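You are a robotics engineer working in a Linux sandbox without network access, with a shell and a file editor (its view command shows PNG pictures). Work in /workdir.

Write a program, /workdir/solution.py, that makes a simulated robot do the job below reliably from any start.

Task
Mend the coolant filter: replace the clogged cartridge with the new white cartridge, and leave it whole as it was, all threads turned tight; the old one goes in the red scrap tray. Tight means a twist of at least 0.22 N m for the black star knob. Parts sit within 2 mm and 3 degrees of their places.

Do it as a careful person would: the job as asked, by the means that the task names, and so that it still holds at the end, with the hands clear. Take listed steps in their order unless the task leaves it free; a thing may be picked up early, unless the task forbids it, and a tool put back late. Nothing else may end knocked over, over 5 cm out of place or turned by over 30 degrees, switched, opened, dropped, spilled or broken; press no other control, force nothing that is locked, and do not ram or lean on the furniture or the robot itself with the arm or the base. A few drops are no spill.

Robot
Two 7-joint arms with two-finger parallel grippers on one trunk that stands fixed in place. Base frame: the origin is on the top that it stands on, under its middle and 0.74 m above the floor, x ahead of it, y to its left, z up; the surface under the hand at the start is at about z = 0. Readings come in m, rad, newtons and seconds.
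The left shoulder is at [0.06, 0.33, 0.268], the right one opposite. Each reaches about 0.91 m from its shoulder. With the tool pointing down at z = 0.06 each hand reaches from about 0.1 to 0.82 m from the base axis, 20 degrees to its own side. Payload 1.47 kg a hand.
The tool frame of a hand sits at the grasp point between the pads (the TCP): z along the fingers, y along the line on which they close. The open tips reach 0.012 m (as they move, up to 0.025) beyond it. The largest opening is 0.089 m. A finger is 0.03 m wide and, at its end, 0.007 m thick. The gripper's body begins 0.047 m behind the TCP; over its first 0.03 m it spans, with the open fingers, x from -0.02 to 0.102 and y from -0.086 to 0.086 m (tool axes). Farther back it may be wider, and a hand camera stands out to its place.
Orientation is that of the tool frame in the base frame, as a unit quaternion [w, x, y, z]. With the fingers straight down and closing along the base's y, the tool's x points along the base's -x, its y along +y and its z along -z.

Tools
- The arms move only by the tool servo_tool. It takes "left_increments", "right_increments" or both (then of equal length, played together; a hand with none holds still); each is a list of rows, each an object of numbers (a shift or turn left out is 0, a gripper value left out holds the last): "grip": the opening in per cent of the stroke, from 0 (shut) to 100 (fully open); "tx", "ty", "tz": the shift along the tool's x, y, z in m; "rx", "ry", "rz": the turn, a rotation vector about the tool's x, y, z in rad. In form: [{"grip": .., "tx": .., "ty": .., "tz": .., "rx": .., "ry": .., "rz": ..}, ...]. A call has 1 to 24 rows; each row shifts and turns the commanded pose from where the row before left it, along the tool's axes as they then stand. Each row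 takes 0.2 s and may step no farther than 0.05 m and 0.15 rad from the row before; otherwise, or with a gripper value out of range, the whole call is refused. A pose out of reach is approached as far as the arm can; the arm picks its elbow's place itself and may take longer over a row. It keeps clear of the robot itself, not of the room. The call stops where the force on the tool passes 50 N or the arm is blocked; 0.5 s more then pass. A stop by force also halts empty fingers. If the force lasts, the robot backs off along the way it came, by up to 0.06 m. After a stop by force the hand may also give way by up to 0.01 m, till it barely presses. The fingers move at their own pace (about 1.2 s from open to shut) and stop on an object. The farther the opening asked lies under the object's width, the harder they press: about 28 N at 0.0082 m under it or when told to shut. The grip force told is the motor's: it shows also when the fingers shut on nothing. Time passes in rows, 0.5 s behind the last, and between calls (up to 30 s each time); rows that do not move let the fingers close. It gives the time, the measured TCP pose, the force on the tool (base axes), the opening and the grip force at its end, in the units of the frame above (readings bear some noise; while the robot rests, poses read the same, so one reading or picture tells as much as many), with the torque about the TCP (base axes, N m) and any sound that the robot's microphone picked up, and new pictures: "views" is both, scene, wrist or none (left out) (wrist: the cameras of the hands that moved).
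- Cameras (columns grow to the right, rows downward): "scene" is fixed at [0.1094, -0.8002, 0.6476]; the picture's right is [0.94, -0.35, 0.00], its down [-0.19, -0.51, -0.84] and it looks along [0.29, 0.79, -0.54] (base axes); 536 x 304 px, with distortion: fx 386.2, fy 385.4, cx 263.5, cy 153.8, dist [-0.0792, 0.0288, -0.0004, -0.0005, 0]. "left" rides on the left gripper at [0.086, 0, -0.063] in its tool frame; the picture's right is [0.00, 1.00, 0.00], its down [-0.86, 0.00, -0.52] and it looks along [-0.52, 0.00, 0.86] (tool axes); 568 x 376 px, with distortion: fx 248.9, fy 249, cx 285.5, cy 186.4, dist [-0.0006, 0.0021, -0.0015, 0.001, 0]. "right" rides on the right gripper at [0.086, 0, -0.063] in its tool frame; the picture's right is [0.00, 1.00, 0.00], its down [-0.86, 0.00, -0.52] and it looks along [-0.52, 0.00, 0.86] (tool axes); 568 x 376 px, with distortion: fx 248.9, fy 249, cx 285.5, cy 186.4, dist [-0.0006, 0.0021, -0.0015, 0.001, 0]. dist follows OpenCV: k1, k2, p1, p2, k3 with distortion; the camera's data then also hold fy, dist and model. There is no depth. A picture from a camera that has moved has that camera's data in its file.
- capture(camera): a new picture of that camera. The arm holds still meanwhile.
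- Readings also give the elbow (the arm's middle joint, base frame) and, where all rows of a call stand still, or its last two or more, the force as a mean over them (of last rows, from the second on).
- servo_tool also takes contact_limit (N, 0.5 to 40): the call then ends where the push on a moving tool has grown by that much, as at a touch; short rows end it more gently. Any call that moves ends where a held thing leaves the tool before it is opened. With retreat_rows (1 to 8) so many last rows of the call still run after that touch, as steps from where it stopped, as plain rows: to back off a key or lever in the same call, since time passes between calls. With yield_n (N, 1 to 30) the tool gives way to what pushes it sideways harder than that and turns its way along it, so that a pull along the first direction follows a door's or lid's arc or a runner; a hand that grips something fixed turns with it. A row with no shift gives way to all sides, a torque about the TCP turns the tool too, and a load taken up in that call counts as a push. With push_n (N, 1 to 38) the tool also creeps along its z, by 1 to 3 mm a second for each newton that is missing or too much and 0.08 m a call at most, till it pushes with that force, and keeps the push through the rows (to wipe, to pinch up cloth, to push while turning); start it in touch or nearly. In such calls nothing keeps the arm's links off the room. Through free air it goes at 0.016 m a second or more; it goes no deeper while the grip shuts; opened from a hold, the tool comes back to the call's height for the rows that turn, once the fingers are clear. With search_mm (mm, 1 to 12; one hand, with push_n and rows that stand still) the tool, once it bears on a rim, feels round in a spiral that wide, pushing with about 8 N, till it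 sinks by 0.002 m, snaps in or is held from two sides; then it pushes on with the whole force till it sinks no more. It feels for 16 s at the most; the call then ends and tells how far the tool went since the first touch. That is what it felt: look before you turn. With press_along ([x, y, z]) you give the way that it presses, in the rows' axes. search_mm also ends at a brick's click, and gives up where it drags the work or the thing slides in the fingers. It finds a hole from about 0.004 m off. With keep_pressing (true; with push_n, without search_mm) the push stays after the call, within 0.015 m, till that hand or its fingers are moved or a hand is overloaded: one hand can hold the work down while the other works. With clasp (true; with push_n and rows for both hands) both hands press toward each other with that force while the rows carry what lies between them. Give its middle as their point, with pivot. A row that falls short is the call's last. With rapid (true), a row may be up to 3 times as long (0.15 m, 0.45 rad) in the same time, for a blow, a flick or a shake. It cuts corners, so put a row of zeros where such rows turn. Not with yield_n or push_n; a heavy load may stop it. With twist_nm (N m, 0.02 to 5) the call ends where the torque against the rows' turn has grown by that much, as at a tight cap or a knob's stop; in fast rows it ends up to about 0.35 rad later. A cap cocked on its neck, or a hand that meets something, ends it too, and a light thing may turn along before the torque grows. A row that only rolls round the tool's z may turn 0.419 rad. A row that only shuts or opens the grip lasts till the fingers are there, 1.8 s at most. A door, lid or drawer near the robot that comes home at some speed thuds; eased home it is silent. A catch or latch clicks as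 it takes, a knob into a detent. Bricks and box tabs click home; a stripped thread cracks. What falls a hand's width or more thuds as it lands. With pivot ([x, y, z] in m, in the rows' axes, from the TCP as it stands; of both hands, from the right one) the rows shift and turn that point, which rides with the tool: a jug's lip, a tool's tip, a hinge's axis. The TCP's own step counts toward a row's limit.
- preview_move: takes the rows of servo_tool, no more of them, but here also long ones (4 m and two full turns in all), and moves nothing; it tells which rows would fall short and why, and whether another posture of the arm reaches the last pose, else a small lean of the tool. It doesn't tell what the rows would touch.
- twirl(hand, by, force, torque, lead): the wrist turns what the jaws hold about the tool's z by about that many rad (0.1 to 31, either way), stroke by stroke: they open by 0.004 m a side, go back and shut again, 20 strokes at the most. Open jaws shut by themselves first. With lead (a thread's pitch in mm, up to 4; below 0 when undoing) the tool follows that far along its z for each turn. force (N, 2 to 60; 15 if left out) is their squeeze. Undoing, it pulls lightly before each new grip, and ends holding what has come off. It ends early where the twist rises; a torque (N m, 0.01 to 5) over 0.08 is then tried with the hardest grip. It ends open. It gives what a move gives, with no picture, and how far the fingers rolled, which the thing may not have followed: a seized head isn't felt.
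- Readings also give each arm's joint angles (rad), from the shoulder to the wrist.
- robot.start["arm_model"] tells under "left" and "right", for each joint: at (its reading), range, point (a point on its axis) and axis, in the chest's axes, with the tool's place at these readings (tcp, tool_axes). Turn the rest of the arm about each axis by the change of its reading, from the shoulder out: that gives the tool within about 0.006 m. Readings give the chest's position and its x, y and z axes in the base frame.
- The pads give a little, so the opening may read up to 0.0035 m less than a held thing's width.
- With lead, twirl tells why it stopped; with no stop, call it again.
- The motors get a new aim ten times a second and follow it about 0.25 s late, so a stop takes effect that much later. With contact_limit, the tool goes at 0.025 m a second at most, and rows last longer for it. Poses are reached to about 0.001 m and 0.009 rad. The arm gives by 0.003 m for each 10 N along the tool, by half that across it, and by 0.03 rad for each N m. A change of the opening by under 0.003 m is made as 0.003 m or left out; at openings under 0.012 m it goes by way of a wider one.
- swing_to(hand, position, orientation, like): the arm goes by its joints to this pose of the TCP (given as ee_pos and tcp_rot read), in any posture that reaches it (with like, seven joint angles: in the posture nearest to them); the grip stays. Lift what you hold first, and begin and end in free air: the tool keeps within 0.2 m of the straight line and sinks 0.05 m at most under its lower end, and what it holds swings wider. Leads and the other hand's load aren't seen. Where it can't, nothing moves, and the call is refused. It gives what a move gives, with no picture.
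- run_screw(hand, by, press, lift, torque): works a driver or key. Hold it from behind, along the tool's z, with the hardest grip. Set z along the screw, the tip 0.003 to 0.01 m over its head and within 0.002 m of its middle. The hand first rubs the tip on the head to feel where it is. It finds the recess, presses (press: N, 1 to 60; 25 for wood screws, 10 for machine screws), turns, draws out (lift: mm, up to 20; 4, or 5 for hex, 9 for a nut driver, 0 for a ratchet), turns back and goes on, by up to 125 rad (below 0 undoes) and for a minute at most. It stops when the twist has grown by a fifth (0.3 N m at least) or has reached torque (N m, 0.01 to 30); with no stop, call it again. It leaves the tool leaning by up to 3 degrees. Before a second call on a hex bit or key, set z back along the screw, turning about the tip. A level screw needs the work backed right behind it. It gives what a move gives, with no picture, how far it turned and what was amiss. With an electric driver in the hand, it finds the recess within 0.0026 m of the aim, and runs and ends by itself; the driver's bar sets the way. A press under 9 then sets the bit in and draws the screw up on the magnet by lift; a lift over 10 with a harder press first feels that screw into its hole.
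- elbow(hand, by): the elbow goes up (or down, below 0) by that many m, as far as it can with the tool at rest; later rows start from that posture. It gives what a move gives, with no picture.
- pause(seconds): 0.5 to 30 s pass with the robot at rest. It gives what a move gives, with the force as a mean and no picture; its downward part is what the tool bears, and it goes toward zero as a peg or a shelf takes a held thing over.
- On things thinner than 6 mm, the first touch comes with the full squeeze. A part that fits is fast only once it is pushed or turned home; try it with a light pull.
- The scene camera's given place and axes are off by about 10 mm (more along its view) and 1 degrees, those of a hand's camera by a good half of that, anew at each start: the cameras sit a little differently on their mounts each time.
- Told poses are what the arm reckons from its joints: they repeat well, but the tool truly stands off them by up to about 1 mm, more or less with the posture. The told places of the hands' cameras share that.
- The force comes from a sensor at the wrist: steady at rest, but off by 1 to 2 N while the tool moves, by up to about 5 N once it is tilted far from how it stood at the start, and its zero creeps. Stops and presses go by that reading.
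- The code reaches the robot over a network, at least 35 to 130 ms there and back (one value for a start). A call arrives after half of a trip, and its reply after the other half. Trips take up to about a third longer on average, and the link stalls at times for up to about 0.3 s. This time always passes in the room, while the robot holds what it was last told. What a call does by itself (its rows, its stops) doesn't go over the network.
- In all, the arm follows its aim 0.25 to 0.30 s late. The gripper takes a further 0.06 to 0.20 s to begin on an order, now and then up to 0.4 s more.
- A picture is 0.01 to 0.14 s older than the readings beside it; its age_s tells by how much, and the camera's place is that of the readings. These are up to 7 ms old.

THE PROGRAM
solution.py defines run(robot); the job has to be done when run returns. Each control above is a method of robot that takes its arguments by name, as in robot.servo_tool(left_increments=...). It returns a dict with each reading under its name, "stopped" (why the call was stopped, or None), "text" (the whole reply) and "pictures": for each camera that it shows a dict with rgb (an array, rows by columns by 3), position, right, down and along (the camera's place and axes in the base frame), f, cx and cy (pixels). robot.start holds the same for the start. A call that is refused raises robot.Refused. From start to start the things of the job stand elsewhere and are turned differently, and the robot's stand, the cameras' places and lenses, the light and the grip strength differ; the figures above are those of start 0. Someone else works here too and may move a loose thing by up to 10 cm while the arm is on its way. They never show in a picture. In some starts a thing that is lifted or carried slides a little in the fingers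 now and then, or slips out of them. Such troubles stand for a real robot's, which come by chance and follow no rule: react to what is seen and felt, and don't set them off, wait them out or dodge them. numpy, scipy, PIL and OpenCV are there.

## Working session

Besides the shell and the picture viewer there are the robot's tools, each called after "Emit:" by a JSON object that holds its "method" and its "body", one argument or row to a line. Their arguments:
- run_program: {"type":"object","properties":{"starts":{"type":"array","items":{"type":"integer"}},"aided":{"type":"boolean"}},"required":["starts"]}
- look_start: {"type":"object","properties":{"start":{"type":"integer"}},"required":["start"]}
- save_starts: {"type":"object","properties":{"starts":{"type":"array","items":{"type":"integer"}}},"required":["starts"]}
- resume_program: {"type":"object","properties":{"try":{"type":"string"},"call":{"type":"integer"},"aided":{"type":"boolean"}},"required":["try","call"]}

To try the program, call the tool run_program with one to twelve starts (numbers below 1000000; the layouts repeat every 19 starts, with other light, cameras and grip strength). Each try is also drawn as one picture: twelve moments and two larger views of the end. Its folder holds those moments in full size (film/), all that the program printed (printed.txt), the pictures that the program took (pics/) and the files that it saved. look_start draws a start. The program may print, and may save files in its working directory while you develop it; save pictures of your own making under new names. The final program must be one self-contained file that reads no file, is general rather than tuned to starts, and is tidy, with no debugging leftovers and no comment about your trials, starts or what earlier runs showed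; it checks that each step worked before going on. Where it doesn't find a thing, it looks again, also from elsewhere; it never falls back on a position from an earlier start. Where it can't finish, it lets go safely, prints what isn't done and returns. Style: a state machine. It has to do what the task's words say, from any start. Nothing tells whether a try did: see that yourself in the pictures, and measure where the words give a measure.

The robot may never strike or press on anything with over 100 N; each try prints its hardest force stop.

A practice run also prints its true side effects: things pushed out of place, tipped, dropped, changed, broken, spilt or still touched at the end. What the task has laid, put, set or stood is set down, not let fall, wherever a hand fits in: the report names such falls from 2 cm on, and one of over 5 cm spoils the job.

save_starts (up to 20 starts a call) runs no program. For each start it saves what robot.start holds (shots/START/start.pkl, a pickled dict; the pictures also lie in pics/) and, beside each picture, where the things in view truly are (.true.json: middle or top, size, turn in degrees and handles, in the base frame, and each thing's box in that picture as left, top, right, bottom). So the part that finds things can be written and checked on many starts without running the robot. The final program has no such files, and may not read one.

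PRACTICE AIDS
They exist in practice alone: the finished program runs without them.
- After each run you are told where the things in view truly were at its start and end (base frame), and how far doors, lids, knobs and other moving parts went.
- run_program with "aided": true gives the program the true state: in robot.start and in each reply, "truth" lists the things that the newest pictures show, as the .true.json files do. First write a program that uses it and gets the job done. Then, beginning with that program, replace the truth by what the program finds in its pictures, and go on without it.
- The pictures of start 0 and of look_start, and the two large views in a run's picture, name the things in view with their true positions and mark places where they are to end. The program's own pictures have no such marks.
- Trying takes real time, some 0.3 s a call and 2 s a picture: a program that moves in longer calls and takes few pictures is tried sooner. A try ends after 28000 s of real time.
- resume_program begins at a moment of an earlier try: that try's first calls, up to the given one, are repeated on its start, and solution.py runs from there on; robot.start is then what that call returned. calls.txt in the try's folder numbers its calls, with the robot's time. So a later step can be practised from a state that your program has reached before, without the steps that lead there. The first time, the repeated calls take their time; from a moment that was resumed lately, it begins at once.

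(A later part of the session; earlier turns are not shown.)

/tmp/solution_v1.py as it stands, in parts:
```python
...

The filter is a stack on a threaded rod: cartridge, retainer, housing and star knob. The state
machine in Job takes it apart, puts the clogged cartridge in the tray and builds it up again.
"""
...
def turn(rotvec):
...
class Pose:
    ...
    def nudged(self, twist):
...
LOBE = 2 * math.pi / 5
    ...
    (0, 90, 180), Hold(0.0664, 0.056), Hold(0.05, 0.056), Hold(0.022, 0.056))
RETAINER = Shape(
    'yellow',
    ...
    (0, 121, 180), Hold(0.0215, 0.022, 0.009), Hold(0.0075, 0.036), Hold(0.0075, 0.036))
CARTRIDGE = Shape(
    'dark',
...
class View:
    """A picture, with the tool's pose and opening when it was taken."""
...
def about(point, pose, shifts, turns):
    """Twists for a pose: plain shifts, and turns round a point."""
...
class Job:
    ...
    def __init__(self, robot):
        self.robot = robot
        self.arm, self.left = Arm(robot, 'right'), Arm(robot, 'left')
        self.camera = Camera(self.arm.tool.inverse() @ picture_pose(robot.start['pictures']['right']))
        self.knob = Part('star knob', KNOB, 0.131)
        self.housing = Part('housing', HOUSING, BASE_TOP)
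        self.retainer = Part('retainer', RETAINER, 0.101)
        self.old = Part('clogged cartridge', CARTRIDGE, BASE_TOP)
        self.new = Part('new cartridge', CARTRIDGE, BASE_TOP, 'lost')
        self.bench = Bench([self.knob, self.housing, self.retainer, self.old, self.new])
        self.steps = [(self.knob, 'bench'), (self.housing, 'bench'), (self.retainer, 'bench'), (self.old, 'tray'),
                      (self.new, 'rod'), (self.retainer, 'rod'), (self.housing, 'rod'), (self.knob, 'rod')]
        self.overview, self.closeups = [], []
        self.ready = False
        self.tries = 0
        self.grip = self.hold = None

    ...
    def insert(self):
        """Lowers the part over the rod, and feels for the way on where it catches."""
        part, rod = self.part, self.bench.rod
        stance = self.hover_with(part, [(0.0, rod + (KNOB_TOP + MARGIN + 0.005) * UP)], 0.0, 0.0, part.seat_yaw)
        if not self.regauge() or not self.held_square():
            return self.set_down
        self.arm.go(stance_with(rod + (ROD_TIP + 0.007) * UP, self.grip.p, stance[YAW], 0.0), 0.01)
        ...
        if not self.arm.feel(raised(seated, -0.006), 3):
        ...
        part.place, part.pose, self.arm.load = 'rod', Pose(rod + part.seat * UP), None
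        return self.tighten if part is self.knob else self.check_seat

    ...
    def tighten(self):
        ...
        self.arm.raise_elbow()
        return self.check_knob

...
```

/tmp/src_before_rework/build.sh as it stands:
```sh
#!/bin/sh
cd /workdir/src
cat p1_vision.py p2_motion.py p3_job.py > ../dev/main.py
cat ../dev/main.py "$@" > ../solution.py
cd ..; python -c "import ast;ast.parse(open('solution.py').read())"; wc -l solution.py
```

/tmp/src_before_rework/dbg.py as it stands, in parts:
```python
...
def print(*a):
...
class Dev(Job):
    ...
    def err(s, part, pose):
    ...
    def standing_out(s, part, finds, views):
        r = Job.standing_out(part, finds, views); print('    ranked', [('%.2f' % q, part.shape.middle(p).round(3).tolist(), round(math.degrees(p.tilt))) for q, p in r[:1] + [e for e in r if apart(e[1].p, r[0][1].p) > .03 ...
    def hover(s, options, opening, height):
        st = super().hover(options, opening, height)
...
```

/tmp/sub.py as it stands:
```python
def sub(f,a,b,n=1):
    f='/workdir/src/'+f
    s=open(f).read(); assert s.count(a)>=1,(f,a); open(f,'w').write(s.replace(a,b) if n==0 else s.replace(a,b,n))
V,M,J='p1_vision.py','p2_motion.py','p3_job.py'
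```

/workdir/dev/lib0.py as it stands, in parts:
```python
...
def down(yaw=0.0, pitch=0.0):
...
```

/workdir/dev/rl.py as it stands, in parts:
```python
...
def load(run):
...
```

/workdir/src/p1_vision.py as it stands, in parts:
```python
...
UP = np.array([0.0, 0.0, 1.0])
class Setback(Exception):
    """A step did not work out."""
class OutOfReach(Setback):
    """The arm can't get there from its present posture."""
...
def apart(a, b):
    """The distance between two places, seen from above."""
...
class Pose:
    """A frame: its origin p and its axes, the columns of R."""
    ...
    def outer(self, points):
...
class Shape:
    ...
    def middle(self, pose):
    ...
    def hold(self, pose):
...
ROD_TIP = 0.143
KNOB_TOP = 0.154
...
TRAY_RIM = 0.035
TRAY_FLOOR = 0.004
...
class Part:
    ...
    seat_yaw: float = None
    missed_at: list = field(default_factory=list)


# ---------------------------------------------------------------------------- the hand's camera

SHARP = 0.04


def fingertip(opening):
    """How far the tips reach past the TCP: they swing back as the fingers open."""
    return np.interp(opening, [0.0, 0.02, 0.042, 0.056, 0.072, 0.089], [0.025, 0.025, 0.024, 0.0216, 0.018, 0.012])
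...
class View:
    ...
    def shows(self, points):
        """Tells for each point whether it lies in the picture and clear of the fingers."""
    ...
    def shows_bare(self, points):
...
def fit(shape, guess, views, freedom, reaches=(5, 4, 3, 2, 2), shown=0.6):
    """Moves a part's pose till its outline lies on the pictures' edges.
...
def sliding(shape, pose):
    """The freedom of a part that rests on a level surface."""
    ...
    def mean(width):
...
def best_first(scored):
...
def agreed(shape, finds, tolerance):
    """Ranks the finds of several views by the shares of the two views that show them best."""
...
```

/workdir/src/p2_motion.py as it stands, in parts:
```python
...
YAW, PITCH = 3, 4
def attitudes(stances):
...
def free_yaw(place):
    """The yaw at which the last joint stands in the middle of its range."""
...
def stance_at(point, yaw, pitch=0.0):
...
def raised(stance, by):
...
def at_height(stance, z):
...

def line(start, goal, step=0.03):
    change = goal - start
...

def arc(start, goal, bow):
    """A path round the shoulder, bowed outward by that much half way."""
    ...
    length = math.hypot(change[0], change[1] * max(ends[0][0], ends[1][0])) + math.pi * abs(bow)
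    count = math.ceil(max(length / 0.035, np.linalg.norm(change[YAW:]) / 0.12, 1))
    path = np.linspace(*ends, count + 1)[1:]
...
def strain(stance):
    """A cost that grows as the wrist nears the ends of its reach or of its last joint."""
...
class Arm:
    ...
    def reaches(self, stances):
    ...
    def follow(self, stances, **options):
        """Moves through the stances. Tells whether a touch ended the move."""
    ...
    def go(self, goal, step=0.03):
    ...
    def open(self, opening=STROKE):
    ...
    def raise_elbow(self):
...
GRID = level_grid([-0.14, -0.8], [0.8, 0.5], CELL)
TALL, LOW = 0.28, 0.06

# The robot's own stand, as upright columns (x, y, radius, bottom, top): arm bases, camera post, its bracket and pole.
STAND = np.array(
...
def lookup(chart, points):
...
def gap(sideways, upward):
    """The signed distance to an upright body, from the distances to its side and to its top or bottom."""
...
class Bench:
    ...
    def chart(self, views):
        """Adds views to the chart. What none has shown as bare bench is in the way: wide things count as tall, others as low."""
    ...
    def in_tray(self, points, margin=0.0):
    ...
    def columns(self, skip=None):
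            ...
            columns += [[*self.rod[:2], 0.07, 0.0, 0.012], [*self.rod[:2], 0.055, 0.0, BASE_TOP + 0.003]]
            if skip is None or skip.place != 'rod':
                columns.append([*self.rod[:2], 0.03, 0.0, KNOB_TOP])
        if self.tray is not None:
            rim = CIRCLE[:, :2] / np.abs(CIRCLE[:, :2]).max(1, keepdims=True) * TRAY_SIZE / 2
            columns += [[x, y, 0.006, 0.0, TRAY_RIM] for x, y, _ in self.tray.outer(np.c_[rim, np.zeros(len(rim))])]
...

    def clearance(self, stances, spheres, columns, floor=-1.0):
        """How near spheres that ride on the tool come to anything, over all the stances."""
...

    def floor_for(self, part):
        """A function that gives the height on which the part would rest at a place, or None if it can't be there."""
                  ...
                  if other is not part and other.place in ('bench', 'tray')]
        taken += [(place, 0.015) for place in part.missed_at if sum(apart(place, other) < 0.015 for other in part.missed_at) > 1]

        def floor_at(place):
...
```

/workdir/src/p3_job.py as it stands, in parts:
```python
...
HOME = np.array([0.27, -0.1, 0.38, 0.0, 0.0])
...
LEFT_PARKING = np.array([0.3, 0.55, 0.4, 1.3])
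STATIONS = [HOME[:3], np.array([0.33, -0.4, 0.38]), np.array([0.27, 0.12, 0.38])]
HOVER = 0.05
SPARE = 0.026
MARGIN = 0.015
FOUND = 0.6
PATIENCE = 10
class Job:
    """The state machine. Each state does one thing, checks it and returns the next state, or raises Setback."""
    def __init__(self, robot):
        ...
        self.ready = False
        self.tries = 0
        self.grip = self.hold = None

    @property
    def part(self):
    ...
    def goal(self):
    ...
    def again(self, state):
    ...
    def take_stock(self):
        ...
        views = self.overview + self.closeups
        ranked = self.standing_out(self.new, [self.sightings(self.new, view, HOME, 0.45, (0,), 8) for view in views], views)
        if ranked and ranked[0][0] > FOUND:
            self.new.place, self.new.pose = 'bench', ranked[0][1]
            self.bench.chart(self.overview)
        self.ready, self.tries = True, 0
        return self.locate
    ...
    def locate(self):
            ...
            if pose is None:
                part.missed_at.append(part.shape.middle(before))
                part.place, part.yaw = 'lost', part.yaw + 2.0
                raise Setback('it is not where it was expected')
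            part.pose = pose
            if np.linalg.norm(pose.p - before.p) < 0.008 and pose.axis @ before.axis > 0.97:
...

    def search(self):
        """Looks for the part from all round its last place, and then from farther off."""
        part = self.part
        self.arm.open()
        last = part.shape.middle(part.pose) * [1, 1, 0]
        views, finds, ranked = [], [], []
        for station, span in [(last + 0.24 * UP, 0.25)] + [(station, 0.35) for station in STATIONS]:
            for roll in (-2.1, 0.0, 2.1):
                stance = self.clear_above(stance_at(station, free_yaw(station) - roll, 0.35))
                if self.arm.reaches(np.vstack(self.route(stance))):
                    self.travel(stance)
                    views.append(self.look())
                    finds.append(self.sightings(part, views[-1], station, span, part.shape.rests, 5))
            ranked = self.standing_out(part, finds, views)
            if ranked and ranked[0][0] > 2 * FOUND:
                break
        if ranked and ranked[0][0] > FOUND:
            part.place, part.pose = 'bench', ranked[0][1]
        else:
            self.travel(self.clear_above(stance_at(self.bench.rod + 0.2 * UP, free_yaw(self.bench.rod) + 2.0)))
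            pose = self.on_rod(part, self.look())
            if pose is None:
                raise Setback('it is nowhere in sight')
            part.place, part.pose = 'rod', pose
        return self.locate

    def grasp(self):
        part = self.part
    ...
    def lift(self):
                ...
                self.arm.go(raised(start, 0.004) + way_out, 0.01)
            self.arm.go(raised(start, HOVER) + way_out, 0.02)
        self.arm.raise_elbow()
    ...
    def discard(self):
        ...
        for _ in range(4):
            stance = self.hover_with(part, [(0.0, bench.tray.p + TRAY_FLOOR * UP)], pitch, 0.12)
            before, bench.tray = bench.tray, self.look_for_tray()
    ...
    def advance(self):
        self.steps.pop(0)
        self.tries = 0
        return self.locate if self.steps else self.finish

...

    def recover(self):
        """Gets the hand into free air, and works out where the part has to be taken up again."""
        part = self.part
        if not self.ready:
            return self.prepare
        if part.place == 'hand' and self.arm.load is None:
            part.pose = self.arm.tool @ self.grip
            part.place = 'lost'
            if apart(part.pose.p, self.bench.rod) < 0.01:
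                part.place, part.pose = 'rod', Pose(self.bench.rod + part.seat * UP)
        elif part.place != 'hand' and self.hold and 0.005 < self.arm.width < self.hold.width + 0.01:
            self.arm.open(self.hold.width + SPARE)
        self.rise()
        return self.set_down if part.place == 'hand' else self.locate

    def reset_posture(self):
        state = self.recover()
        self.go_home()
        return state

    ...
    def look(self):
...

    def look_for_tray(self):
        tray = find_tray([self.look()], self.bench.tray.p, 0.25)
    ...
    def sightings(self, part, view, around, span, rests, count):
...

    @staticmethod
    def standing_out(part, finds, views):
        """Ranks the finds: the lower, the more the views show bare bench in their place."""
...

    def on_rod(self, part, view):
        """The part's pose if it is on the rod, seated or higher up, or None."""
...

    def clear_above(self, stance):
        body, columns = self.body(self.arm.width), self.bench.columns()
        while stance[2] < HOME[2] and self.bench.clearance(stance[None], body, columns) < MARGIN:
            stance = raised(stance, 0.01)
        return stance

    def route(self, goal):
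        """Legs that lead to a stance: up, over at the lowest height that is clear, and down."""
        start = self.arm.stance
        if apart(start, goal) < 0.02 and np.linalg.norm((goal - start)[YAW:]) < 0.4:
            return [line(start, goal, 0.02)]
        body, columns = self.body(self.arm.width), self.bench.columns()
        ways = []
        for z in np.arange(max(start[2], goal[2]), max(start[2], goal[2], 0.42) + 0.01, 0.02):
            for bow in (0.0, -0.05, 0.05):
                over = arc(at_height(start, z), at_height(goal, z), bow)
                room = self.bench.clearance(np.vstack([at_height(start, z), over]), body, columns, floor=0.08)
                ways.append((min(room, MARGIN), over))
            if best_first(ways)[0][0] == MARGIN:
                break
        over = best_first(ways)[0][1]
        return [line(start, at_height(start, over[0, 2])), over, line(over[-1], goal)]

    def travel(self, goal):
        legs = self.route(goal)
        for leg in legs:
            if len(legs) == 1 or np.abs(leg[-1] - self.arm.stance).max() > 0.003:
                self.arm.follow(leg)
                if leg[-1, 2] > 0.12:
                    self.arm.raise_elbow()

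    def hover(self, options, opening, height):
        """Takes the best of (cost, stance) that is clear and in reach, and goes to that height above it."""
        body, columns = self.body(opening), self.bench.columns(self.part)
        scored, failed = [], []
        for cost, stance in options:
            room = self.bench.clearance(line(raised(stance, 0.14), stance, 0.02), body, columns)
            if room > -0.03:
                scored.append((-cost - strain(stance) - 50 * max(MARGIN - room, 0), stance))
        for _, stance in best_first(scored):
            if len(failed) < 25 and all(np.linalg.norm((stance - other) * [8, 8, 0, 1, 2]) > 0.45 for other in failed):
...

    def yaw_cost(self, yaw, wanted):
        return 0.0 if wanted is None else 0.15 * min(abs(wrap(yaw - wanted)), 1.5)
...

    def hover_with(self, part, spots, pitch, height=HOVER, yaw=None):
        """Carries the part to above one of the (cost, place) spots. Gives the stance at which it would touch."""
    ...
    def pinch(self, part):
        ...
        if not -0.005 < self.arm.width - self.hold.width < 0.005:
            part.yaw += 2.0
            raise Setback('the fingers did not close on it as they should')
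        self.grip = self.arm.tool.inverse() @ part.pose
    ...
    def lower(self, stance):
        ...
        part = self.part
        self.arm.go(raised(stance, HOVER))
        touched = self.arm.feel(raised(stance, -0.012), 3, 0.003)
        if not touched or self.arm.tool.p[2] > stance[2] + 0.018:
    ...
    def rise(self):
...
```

```bash
cd /workdir; python - <<'E'
exec(open('/tmp/sub.py').read())
# ---- bench
sub(M,'''TALL, LOW = 0.28, 0.06
''','''TALL, LOW = 0.28, 0.06
MARGIN = 0.015
''')
sub(J,'''MARGIN = 0.015
''','''CARRY = 0.025
CEILING = 0.44
''')
sub(M,'''            if skip is None or skip.place != 'rod':
                columns.append([*self.rod[:2], 0.03, 0.0, KNOB_TOP])
''','''            if skip is None or skip.place != 'rod':
                columns.append([*self.rod[:2], 0.005, 0.0, ROD_TIP])
                columns += [[*self.rod[:2], part.shape.radius, 0.0, part.seat + part.shape.height] for part in self.parts if part.place == 'rod']
''')
s=open('/workdir/src/p2_motion.py').read()
a=s.index("    def clearance(self"); b=s.index("    def floor_for")
sub(M,s[a:b],'''    def offsets(self, stances, spheres, columns):
        """For spheres that ride on the tool: how far the middle of each is beside, under and over each thing."""
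        middles = stances[:, None, :3] + np.einsum('nij,kj->nki', attitudes(stances), spheres[:, :3])
        x, y, z = np.moveaxis(middles[..., None], -2, 0)
        beside = [np.hypot(x - columns[:, 0], y - columns[:, 1]) - columns[:, 2], lookup(self.to_tall, middles), lookup(self.to_low, middles)]
        return np.dstack(beside), np.r_[columns[:, 3], 0.0, 0.0] - z, z - np.r_[columns[:, 4], TALL, LOW]

    def clearance(self, stances, spheres, columns):
        """How near the spheres come to anything, over all the stances."""
        beside, under, over = self.offsets(stances, spheres, columns)
        return (gap(beside, np.maximum(under, over)) - spheres[:, 3:]).min()

    def skyline(self, stances, spheres, floor):
        """For each stance, the least height at which the spheres pass over everything and over that floor."""
        beside, _, over = self.offsets(stances, spheres, np.vstack([self.columns(), [0.0, 0.0, 2.0, 0.0, floor]]))
        room = spheres[:, 3:] + MARGIN
        return stances[:, 2] + np.where(beside < room, room - over, -1.0).max((1, 2))

    def novelty(self, shape, pose):
        """A weight for a find: 1 on what is charted as free, down to a half where something has been all along."""
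        points = pose.outer(shape.points)
        return 0.5 + 0.5 * np.mean((lookup(self.to_covered, points) > 0) | self.in_tray(points))

''')
sub(M,'''        taken += [(place, 0.015) for place in part.missed_at if sum(apart(place, other) < 0.015 for other in part.missed_at) > 1]
''','')
# ---- job
sub(J,'''STATIONS = [HOME[:3], np.array([0.33, -0.4, 0.38]), np.array([0.27, 0.12, 0.38])]
''','''STATIONS = np.array([HOME[:3], [0.33, -0.4, 0.38], [0.27, 0.12, 0.38]])
OUTPOSTS = np.array([[0.55, -0.5, 0.26], [0.25, -0.62, 0.26], [0.5, 0.12, 0.34], [0.62, -0.2, 0.34]])
''')
sub(J,'''        self.tries = 0
        self.grip = self.hold = None
''','''        self.tries = 0
        self.tried = []
        self.grip = self.hold = self.target = None
''')
sub(J,'''                part.missed_at.append(part.shape.middle(before))
                part.place, part.yaw = 'lost', part.yaw + 2.0
                raise Setback('it is not where it was expected')
''','''                self.miss(part)
                raise Setback('it is not where it was expected')
''')
s=open('/workdir/src/p3_job.py').read()
a=s.index("    def search(self"); b=s.index("    def grasp(self")
sub(J,s[a:b],'''    def search(self):
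        """Looks for the part from all round its last place, then on the rod, and then from farther off."""
        part, bench = self.part, self.bench
        self.arm.open()
        views, finds = [], []
        for count, station in enumerate([part.shape.middle(part.pose) * [1, 1, 0] + 0.24 * UP, *STATIONS, *OUTPOSTS]):
            fresh = self.look_round(station)
            bench.chart(fresh)
            views += fresh
            finds += [self.strays(part, view, station, 0.3, 20) for view in fresh]
            score, pose = self.standing_out(part, finds, views)
            if score > 2 * FOUND:
                break
            if count == 0 and self.fell_onto_rod(part):
                return self.locate
        if score < FOUND:
            raise Setback('it is nowhere in sight')
        part.place, part.pose = 'bench', pose
        if self.goal == 'tray' and bench.in_tray(part.shape.middle(pose)) and self.misses(part, pose) > 2 and score > FOUND:
            part.place = 'tray'
            return self.advance
        return self.locate

''')
sub(J,'''        ranked = self.standing_out(self.new, [self.sightings(self.new, view, HOME, 0.45, (0,), 8) for view in views], views)
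        if ranked and ranked[0][0] > FOUND:
            self.new.place, self.new.pose = 'bench', ranked[0][1]
            self.bench.chart(self.overview)
''','''        score, pose = self.standing_out(self.new, [self.sightings(self.new, view, HOME, 0.45, (0,), 8) for view in views], views)
        if score > FOUND:
            self.new.place, self.new.pose = 'bench', pose
            self.bench.chart([])
''')
s=open('/workdir/src/p3_job.py').read()
a=s.index("    @staticmethod\n    def standing_out"); b=s.index("    def on_rod(self")
sub(J,s[a:b],'''    def strays(self, part, view, around, span, count):
        """Sightings of a part that may lie anywhere and anyhow."""
        found = self.sightings(part, view, around, span, part.shape.rests, count)
        return [(share * self.bench.novelty(part.shape, pose), pose) for share, pose in found]

    def standing_out(self, part, finds, views):
        """The best find, as (score, pose). Bare bench seen in its place counts against it, and so do earlier misses there."""
        def weight(pose):
            points = pose.outer(part.shape.points)
            bare = sum(view.shows_bare(points).sum() for view in views) / max(1, sum(view.shows(points).sum() for view in views))
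            return (1 - bare) * 0.9 ** part.misses(pose)

        return best_first([(0.0, None)] + [(score * weight(pose), pose) for score, pose in agreed(part.shape, finds, 0.012)[:100]])[0]

    def spot(self, part, view):
        """The part's pose in a close view, at or near its last place, or None."""
        if part.place == 'rod':
            return self.on_rod(part, view)
        share, pose = fit(part.shape, part.pose, [view], sliding(part.shape, part.pose))
        if apart(pose.p, part.pose.p) < 0.004:
            share += 0.08
        share, pose = best_first([(share, pose)] + self.strays(part, view, part.shape.middle(part.pose), 0.15, 4))[0]
        return pose if share > FOUND else None

    def fell_onto_rod(self, part):
        self.travel(self.clear_above(stance_at(self.bench.rod + 0.2 * UP, free_yaw(self.bench.rod) + 2.0)))
        pose = self.on_rod(part, self.look())
        if pose is not None:
            part.place, part.pose = 'rod', pose
        return pose is not None

''')
sub(J,'''    def look_for_tray(self):''','''    def look_round(self, station):
        views = []
        for roll in (-2.1, 0.0, 2.1):
            stance = self.clear_above(stance_at(station, free_yaw(station) - roll, 0.35))
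            if self.arm.reaches(np.vstack(self.route(stance))):
                self.travel(stance)
                views.append(self.look())
        return views

    def look_for_tray(self):''')
sub(J,"self.misses(part, pose) > 2 and score > FOUND:","part.misses(pose) > 1:")
sub(J,"self.miss(part)","part.miss()")
sub(V,'''    missed_at: list = field(default_factory=list)
''','''    missed_at: list = field(default_factory=list)

    def miss(self):
        self.place = 'lost'
        self.missed_at.append(self.shape.middle(self.pose))

    def misses(self, pose):
        """How often the part could not be taken at that place."""
        return sum(apart(place, self.shape.middle(pose)) < 0.02 for place in self.missed_at)
''')
# lift / carry
sub(J,'''            self.arm.go(raised(start, HOVER) + way_out, 0.02)''','''            self.arm.go(raised(start, CARRY) + way_out, 0.015)''')
sub(J,'''bench.tray.p + TRAY_FLOOR * UP)], pitch, 0.12)''','''bench.tray.p + TRAY_FLOOR * UP)], pitch, TRAY_RIM + 0.01)''')
sub(J,'''pitch, height=HOVER, yaw=None):''','''pitch, height=CARRY, yaw=None):''')
sub(J,'''        self.arm.go(raised(stance, HOVER))
        touched''','''        self.arm.go(raised(stance, CARRY))
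        touched''')
sub(J,'''        self.steps.pop(0)
        self.tries = 0
''','''        self.steps.pop(0)
        self.tries, self.tried = 0, []
''')
s=open('/workdir/src/p3_job.py').read()
a=s.index("    def recover(self"); b=s.index("    def reset_posture")
sub(J,s[a:b],'''    def recover(self):
        """Gets the hand into free air, and works out where the part has to be taken up again."""
        part = self.part
        if not self.ready:
            return self.prepare
        if part.place == 'hand' and self.arm.load is None:
            part.place, part.pose = 'lost', self.arm.tool @ self.grip
            if apart(part.pose.p, self.bench.rod) < 0.01:
                part.place, part.pose = 'rod', Pose(self.bench.rod + part.seat * UP)
        elif self.target is not None:
            self.tried.append(self.target)
        if part.place == 'bench':
            part.miss()
        if part.place != 'hand' and self.hold and 0.005 < self.arm.width < self.hold.width + 0.01:
            self.arm.open(self.hold.width + SPARE)
        self.rise()
        return self.set_down if part.place == 'hand' else self.locate

''')
s=open('/workdir/src/p3_job.py').read()
a=s.index("    def clear_above(self"); b=s.index("    def yaw_cost")
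sub(J,s[a:b],'''    def clear_above(self, stance):
        return at_height(stance, np.clip(self.bench.skyline(stance[None], self.body(self.arm.width), 0.0)[0], stance[2], CEILING))

    def route(self, goal):
        """Legs that lead to a stance: up, across and down. A load is carried no higher than it has to be."""
        start = self.arm.stance
        if apart(start, goal) < 0.02 and np.linalg.norm((goal - start)[YAW:]) < 0.4:
            return [line(start, goal, 0.02)]
        ways = []
        for bow in (0.0, -0.05, 0.05, -0.1, 0.1):
            path = np.vstack([start, arc(start, goal, bow)])
            least = self.bench.skyline(path, self.body(self.arm.width), CARRY - MARGIN if self.arm.load else 0.08)
            least[[0, -1]] = np.maximum(least[[0, -1]], [start[2], goal[2]])
            rows = np.abs(np.arange(len(path)) - np.arange(len(path))[:, None])
            path[:, 2] = (least - (0.03 if self.arm.load else 0.0) * np.maximum(rows - 1, 0)).max(1)
            ways.append((-sum(stance[2] - least.min() + 0.02 + strain(stance) / 10 for stance in path), path))
        path = best_first(ways)[0][1]
        path[:, 2] = np.minimum(path[:, 2], CEILING)
        return [line(start, path[0]), path[1:], line(path[-1], goal)]

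    def travel(self, goal):
        """Follows the route, by feel where it is tight."""
        legs, body, columns = self.route(goal), self.body(self.arm.width), self.bench.columns(self.part)
        for leg in legs:
            if len(legs) == 1 or np.abs(leg[-1] - self.arm.stance).max() > 0.003:
                options = {'contact_limit': 8} if self.bench.clearance(leg, body, columns) < 0.003 else {}
                if self.arm.follow(leg, **options):
                    raise Setback('the hand met something on its way')
                if leg[-1, 2] > 0.12:
                    self.arm.raise_elbow()

    def hover(self, options, opening, height):
        """Takes the best of (cost, stance) that is clear, in reach and unlike those that failed, and goes to that height above it."""
        body, columns = self.body(opening), self.bench.columns(self.part)
        scored, unreached, self.target = [], [], None
        for cost, stance in options:
            room = self.bench.clearance(line(raised(stance, 0.14), stance, 0.02), body, columns)
            if room > -0.03:
                scored.append((-cost - strain(stance) - 50 * max(MARGIN - room, 0) - 0.7 * likes(stance, self.tried), stance))
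        for _, stance in best_first(scored):
            if len(unreached) < 25 and not likes(stance, unreached):
                if self.arm.reaches(np.vstack(self.route(raised(stance, height)) + [stance])):
                    self.target = stance
                    self.travel(raised(stance, height))
                    return stance
                unreached.append(stance)
        raise OutOfReach('there is no clear way to the place')

''')
sub(J,'''            part.yaw += 2.0
''','')
sub(M,'''def line(start, goal, step=0.03):''','''def likes(stance, others):
    """How many of the other stances are much the same."""
    return sum(np.linalg.norm((stance - other) * [8, 8, 0, 1, 2]) < 0.45 for other in others)


def line(start, goal, step=0.03):''')
sub(M,"max(length / 0.035,","max(length / 0.025,")
sub('dbg.py','''        r = Job.standing_out(part, finds, views); print('    ranked', [('%.2f' % q, part.shape.middle(p).round(3).tolist(), round(math.degrees(p.tilt))) for q, p in r[:1] + [e for e in r if apart(e[1].p, r[0][1].p) > .03][:2]]); return r
''','''        r = super().standing_out(part, finds, views); print('    ranked %.2f' % r[0], s.err(part, r[1])); return r
    def route(s, goal):
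        s.legs = super().route(goal); return s.legs
    def travel(s, goal):
        legs = s.route(goal); body = s.body(s.arm.width); col = s.bench.columns(s.part)
        if s.arm.load or min(s.bench.clearance(l, body, col) for l in legs) < .003:
            print('      travel', 'load' if s.arm.load else 'TIGHT', [round(1e3 * s.bench.clearance(l, body, col)) for l in legs], 'z', (np.vstack(legs)[:, 2] * 100).round().astype(int).tolist())
        super().travel(goal)
''')
E
src/build.sh dbg.py; grep -n "def lower" -B3 -A3 src/p3_job.py | head -20
```

```text
1534 solution.py
562-                 for shift in shifts]
563-        return shifts[0] if rooms[0] > 0.003 else shifts[int(np.argmax(rooms))]
564-
565:    def lower(self, stance):
566-        """Lowers the part until it rests, and lets go."""
567-        part = self.part
568-        self.arm.go(raised(stance, CARRY))
```

```bash
cd /workdir; python - <<'E'
exec(open('/tmp/sub.py').read())
sub(J,"-sum(stance[2] - least.min() + 0.02 + strain(stance) / 10 for stance in path)","-sum(stance[2] + strain(stance) / 10 for stance in path)")
E
src/build.sh dbg.py x_drop.py; cat dev/t3.py; cd dev; (python t3.py 0 > /tmp/o0.txt 2>&1 &  python t3.py 1 > /tmp/o1.txt 2>&1; wait); cat /tmp/o0.txt /tmp/o1.txt | cut -c1-140
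```

```text
1559 solution.py
from rl import *
import sys,time,glob,os
runs=sorted(os.path.basename(d) for d in glob.glob('/workdir/runs/0[1-9][0-9]_*') if os.path.basename(d)>='016' and os.path.exists(d+'/log.pkl'))
for run in runs[int(sys.argv[1])::2]:
    L,cam,V=load(run); old=cam.mount; cam.mount=cam.told
    ov=[v for v in V if v.shot['state']=='survey'][:4]; cu=[v for v in V if v.shot['state']=='calibrate'][:8]
    T={}
    for v in (ov+cu)[::-1]: T.update({t['name']:t for t in v.shot['truth']})
    if not T: continue
    rod=np.array(T['black star knob']['centre'])*[1,1,0]
    job=Job.__new__(Job); job.camera=cam; job.bench=Bench([]); job.bench.chart(ov)
    finds=[find(replace(HOUSING,marks=[]),v,HOME[:3],.35,job.base_at,(0,),6) for v in ov]
    top=agreed(HOUSING,finds,.05)[0][1].p*[1,1,0]+KNOB_TOP*UP
    t0=time.time(); rings=[(v,brass_ring(v,top)) for v in cu+ov]
    off=[np.linalg.norm(v.project(find(replace(HOUSING, marks=[]), v, top, 0.08, lambda p: BASE_TOP, (0,), 3)[0][1].p*[1,1,0]+KNOB_TOP*UP)-r)*np.linalg.norm(v.eye.p-top)/249*1e3 for v,r in rings if r is not None]
    t=cam.calibrate([x for x in rings if x[1] is not None],top)
    print(run,'rod',((t-rod)[:2]*1e3).round(1),'old',((L['rod']-rod)[:2]*1e3).round(1),'dmount',(old.twist_to(cam.mount)*1e3).round(1),'miss',' '.join('--' if r is None else '%.1f'%np.linalg.norm(v.project(t)-r) for v,r in rings),'anchor %.1f'%max(off),flush=True)
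016_start0 rod [ 0.2 -0. ] old [ 0.2 -0. ] dmount [-0.   0.   0.  -0.1  0.   0.4] miss 0.3 0.4 0.0 0.2 0.2 0.1 0.3 0.2 0.2 0.2 0.2 0.5 ancho
016_start10 rod [-0.  0.] old [-0.  0.] dmount [ 0.  -0.   0.  -0.   0.  -0.1] miss 0.2 0.1 0.1 0.1 0.1 0.2 0.2 0.3 0.3 0.3 0.1 0.1 anchor 4
017_start11 rod [0.  0.8] old [0.  0.8] dmount [ 0.   0.   0.  -0.1 -0.2  0.2] miss 0.1 0.5 0.4 0.1 1.5 0.3 0.7 0.1 0.4 0.6 0.5 0.9 anchor 2
018_start13 rod [0.1 0.1] old [0.1 0.1] dmount [-0.  -0.   0.  -0.1  0.1 -0. ] miss 0.1 0.2 0.2 0.3 0.4 0.3 0.2 0.1 0.2 0.1 0.2 0.0 anchor 7
018_start2 rod [ 0.3 -0.1] old [ 0.3 -0.1] dmount [ 0.  -0.   0.   0.1 -0.3 -0. ] miss 0.1 0.2 0.1 0.1 0.2 0.4 0.1 0.7 0.3 0.2 0.2 0.3 ancho
019_start21 rod [ 0.4 -0.4] old [ 0.4 -0.4] dmount [-0.   0.  -0.   0.1  0.2 -0.1] miss 0.2 0.2 0.2 0.1 0.2 0.2 0.2 0.1 0.3 0.3 0.2 0.3 anch
019_start23 rod [-0.5  0.4] old [-0.5  0.4] dmount [-0.1 -0.1  0.1 -0.6  0.3 -0.3] miss 0.6 0.1 1.8 0.3 0.7 1.3 0.2 0.1 0.6 0.6 1.1 1.6 anch
019_start26 rod [ 0.3 -0.5] old [ 0.3 -0.5] dmount [-0.  -0.  -0.  -0.2  0.1 -0.1] miss 0.4 0.3 0.2 0.2 0.4 0.3 0.2 0.1 0.2 0.3 0.2 0.0 anch
019_start28 rod [-0.5 -1.2] old [-0.5 -1.2] dmount [ 0.   0.1  0.   0.3 -0.   0.1] miss 0.5 0.2 0.2 0.7 0.4 0.3 0.2 0.4 0.5 0.2 0.2 0.2 anch
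019_start31 rod [-0.1  0.9] old [-0.1  0.9] dmount [-0.  -0.   0.  -0.1 -0.  -0.1] miss 0.1 0.1 0.2 0.3 0.2 0.5 0.3 0.2 0.4 0.8 0.8 1.0 anch
019_start33 rod [ 0.1 -0.3] old [ 0.1 -0.3] dmount [-0.  -0.  -0.  -0.   0.3 -0.1] miss 0.1 0.2 0.2 0.1 0.0 0.2 1.5 0.4 0.1 0.4 0.3 0.3 anch
020_start30 rod [0.2 0.2] old [0.2 0.2] dmount [-0.  -0.  -0.   0.   0.2 -0.1] miss 0.2 0.2 0.2 0.2 0.1 0.2 0.1 0.5 0.1 0.3 0.1 0.3 anchor 2
020_start39 rod [ 0. -0.] old [-0. -0.] dmount [ 0.   0.   0.  -0.1 -0.1  0.1] miss 0.2 0.3 0.2 0.2 0.2 0.3 0.3 0.1 0.2 0.2 0.1 0.1 anchor 3
020_start41 rod [-0.4 -0.6] old [-0.4 -0.6] dmount [-0.   0.   0.   0.1 -0.   0. ] miss 0.0 0.0 0.2 0.2 0.2 0.1 0.1 0.3 0.3 0.1 0.1 0.3 anch
020_start44 rod [-0.3  0.2] old [-0.3  0.2] dmount [-0.  -0.   0.  -0.1  0.   0.1] miss 0.2 0.5 0.1 0.1 0.2 0.1 0.3 0.3 0.5 0.2 0.2 0.2 anch
020_start47 rod [0.4 1. ] old [0.4 1. ] dmount [-0.  -0.   0.   0.  -0.  -0.1] miss 0.3 0.3 0.2 0.3 0.7 0.5 0.0 0.2 0.3 0.1 0.1 0.5 anchor 4
020_start54 rod [-0.1  0.1] old [-0.1  0.1] dmount [ 0.  -0.  -0.   0.   0.  -0.1] miss 0.2 0.2 0.1 0.2 0.1 0.2 0.4 0.2 0.1 0.2 0.2 0.3 anch
016_start1 rod [-0.2 -0.2] old [-0.1 -0.2] dmount [ 0.  -0.  -0.  -0.2  0.1  0.2] miss 0.5 0.6 0.1 0.6 0.4 0.4 0.3 0.2 0.5 0.3 0.4 0.4 ancho
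016_start5 rod [0.1 0. ] old [0.1 0. ] dmount [ 0.  -0.  -0.  -0.1  0.   0. ] miss 0.1 0.2 0.4 0.3 0.5 0.3 0.4 0.7 0.1 0.2 0.2 0.2 anchor 3.
017_start3 rod [-0.7 -0.6] old [-0.7 -0.6] dmount [ 0.   0.  -0.   0.1 -0.   0. ] miss 0.1 0.2 0.3 0.3 0.5 0.3 0.3 0.1 0.4 0.2 0.3 0.2 ancho
018_start18 rod [ 0.3 -0.2] old [ 0.3 -0.2] dmount [ 0.  -0.  -0.  -0.2 -0.1 -0.1] miss 0.0 0.2 0.1 0.1 0.3 0.1 0.1 0.1 0.1 0.1 0.0 0.1 anch
018_start4 rod [0.  0.2] old [0.  0.2] dmount [ 0.  -0.   0.   0.  -0.1 -0.1] miss 0.1 0.1 0.4 0.1 0.2 0.3 0.3 0.4 0.2 0.2 0.3 0.3 anchor 3.
019_start22 rod [0.5 0.9] old [0.5 0.9] dmount [-0.   0.   0.   0.  -0.1  0.1] miss 0.2 0.2 0.2 0.3 0.3 0.3 0.2 0.0 0.2 0.1 0.1 0.2 anchor 3
019_start25 rod [-0.  -0.1] old [-0.  -0.1] dmount [ 0.  -0.   0.  -0.1 -0.   0.1] miss 0.2 0.4 0.4 0.2 0.2 0.2 0.4 0.5 0.2 0.1 0.0 0.0 anch
019_start27 rod [ 0.2 -0.1] old [ 0.2 -0.1] dmount [-0.  -0.  -0.  -0.1  0.1  0.1] miss 0.2 0.2 0.2 0.4 0.0 0.4 0.0 0.4 0.1 0.2 0.2 0.2 anch
019_start30 rod [0.2 0.2] old [-5.9  3.4] dmount [ 2.4  1.4  1.9 -1.5  2.9 -5.2] miss 0.2 0.1 0.2 0.0 0.2 0.3 0.3 0.3 0.3 0.2 0.2 0.1 anchor
019_start32 rod [ 0.4 -0. ] old [ 0.4 -0. ] dmount [-0.1  0.  -0.1  0.1  0.5  0.1] miss 0.1 0.1 0.2 0.1 0.2 0.4 0.2 0.4 0.1 0.3 0.2 0.4 anch
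019_start37 rod [-0.1 -0.2] old [-0.1 -0.2] dmount [ 0.   0.  -0.   0.1 -0.1  0.1] miss 0.1 0.4 0.1 0.1 0.0 0.6 0.5 0.1 0.4 0.3 0.5 0.5 anch
020_start38 rod [-0.2 -0.5] old [-0.2 -0.4] dmount [-0.  -0.   0.  -0.1 -0.  -0. ] miss 0.2 0.2 0.2 0.3 0.3 0.4 0.4 0.1 0.4 0.1 0.1 0.4 anch
020_start40 rod [0.  0.3] old [0.  0.3] dmount [-0.  -0.   0.  -0.2  0.2 -0.2] miss 0.3 0.1 0.1 0.1 0.1 0.1 0.3 0.2 0.3 0.2 0.4 0.1 anchor 4
020_start43 rod [-0.   0.1] old [-0.   0.1] dmount [-0.   0.  -0.  -0.   0.1  0.1] miss 0.3 0.2 0.1 0.2 0.1 0.1 0.4 0.1 0.2 0.2 0.1 0.2 anch
020_start45 rod [0.  0.3] old [0.  0.3] dmount [-0.  -0.  -0.  -0.1  0.1  0.1] miss 0.3 0.1 0.6 0.4 0.3 0.3 0.3 0.2 0.4 0.1 0.3 0.2 anchor 1
020_start53 rod [-0.1 -0.4] old [-0.1 -0.4] dmount [ 0.   0.  -0.   0.  -0.   0.1] miss 0.3 0.4 0.5 0.1 0.1 0.4 0.2 0.4 0.1 0.1 0.2 0.2 anch
020_start55 rod [-0.3 -0.4] old [-0.3 -0.4] dmount [ 0.  0.  0.  0. -0. -0.] miss 0.1 0.2 0.0 0.2 0.2 0.1 0.2 0.2 0.1 0.2 0.1 0.2 anchor 2.6
```

```bash
cd /workdir/dev; cp /tmp/solution_v1.py v1.py; cat > u7.py <<'E'
from rl import *
import v1,glob,os,sys,collections,main
R=collections.defaultdict(list)
SH={'star knob':('KNOB',.131),'housing':('HOUSING',.042),'retainer':('RETAINER',.101),'clogged cartridge':('CARTRIDGE',.042),'new cartridge':('CARTRIDGE',.042)}
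for run in sorted(os.path.basename(r) for r in glob.glob('/workdir/runs/019_*'))[int(sys.argv[1])::2]:
    if run=='019_start30': continue
    L,cam,V=load(run)
    for v in V:
        s=v.shot
        onrod=s['state'] in('check_seat','check_knob') or (s['state']=='locate' and apart(s['pose'][0],L['rod'])<.002)
        if not onrod and s['state']!='insert': continue
        res=[]
        for m in (v1,main):
            w=m.View(cam,v.picture,v.tool,v.opening); shape=getattr(m,SH[s['part']][0]); seat=SH[s['part']][1]
            if not shape.star: shape=replace(shape,marks=[])
            if onrod:
                guesses=[Pose(L['rod']+(seat+up)*UP,turn(UP*spin)) for up in (0,.004,.008,.012) for spin in (np.arange(3)*LOBE/3 if shape.star else [0.])]
                shifts=[.0002*v.tool.R[:,0],.0005*v.tool.R[:,1],.004*UP]
                sh,p=best_first(m.fit(shape,g,[w],about(g.p,g,shifts,[.3*UP])) for g in guesses)[0]
                res+=[sh,1e3*(p.p[2]-seat)]
            else:
                guess,axes=v.tool@Pose(*s['grip']),v.tool.R.T
                fr=about(guess.outer(UP*shape.standing.height),guess,axes*[[.0003],[.0007],[.004]],axes*[[.005],[.02],[.2]])
                sh,p=best_first(m.fit(shape,guess.nudged(np.r_[sl*axes[2],0,0,0]),[w],fr,(8,5,3,2,2),.3) for sl in (0,.005))[0]
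                res+=[sh,1e3*(p.p[2]-guess.p[2])]
        R[s['part'],'rod' if onrod else 'hand'].append(res)
for k in sorted(R):
    a=np.array(R[k]); print(k,len(a),'old share min/med %.2f %.2f dz %.1f..%.1f | new %.2f %.2f dz %.1f..%.1f'%(a[:,0].min(),np.median(a[:,0]),a[:,1].min(),a[:,1].max(),a[:,2].min(),np.median(a[:,2]),a[:,3].min(),a[:,3].max()))
E
(python u7.py 0 > /tmp/o0.txt 2>&1 &  python u7.py 1 > /tmp/o1.txt 2>&1; wait); cat /tmp/o0.txt /tmp/o1.txt | sort
```

```text
('clogged cartridge', 'rod') 5 old share min/med 0.73 0.75 dz -0.3..0.1 | new 0.75 0.82 dz -0.3..0.0
('clogged cartridge', 'rod') 6 old share min/med 0.63 0.72 dz -0.9..0.5 | new 0.64 0.77 dz -0.9..0.5
('housing', 'hand') 5 old share min/med 0.89 0.91 dz -2.3..0.4 | new 0.89 0.91 dz -2.3..0.4
('housing', 'hand') 7 old share min/med 0.66 0.90 dz -0.0..0.7 | new 0.66 0.90 dz -0.0..0.7
('housing', 'rod') 10 old share min/med 0.74 0.83 dz -0.1..0.5 | new 0.74 0.83 dz -0.1..0.5
('housing', 'rod') 12 old share min/med 0.62 0.82 dz -0.1..1.1 | new 0.62 0.82 dz -0.1..1.1
('new cartridge', 'hand') 5 old share min/med 0.88 0.95 dz -0.1..0.3 | new 0.88 0.95 dz -0.1..0.3
('new cartridge', 'hand') 9 old share min/med 0.82 0.95 dz -1.7..0.5 | new 0.82 0.93 dz -1.7..0.4
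('new cartridge', 'rod') 5 old share min/med 0.90 0.90 dz -0.4..0.4 | new 0.89 0.90 dz -0.4..0.4
('new cartridge', 'rod') 6 old share min/med 0.82 0.90 dz -0.6..1.0 | new 0.82 0.90 dz -0.6..1.0
('retainer', 'hand') 6 old share min/med 0.83 0.88 dz -0.4..0.2 | new 0.82 0.85 dz -0.3..0.2
('retainer', 'hand') 8 old share min/med 0.76 0.87 dz -0.4..0.1 | new 0.74 0.86 dz -0.5..0.0
('retainer', 'rod') 10 old share min/med 0.85 0.89 dz -0.5..1.5 | new 0.87 0.89 dz -0.7..1.2
('retainer', 'rod') 12 old share min/med 0.84 0.89 dz -0.7..1.8 | new 0.85 0.88 dz -0.8..1.7
('star knob', 'hand') 10 old share min/med 0.59 0.76 dz -0.1..0.7 | new 0.64 0.76 dz -0.1..0.7
('star knob', 'hand') 12 old share min/med 0.63 0.76 dz -0.0..0.5 | new 0.65 0.76 dz 0.0..0.6
('star knob', 'rod') 10 old share min/med 0.74 0.77 dz -0.2..0.3 | new 0.75 0.80 dz -0.2..0.3
('star knob', 'rod') 12 old share min/med 0.69 0.73 dz -0.1..0.5 | new 0.75 0.78 dz -0.2..0.5
```

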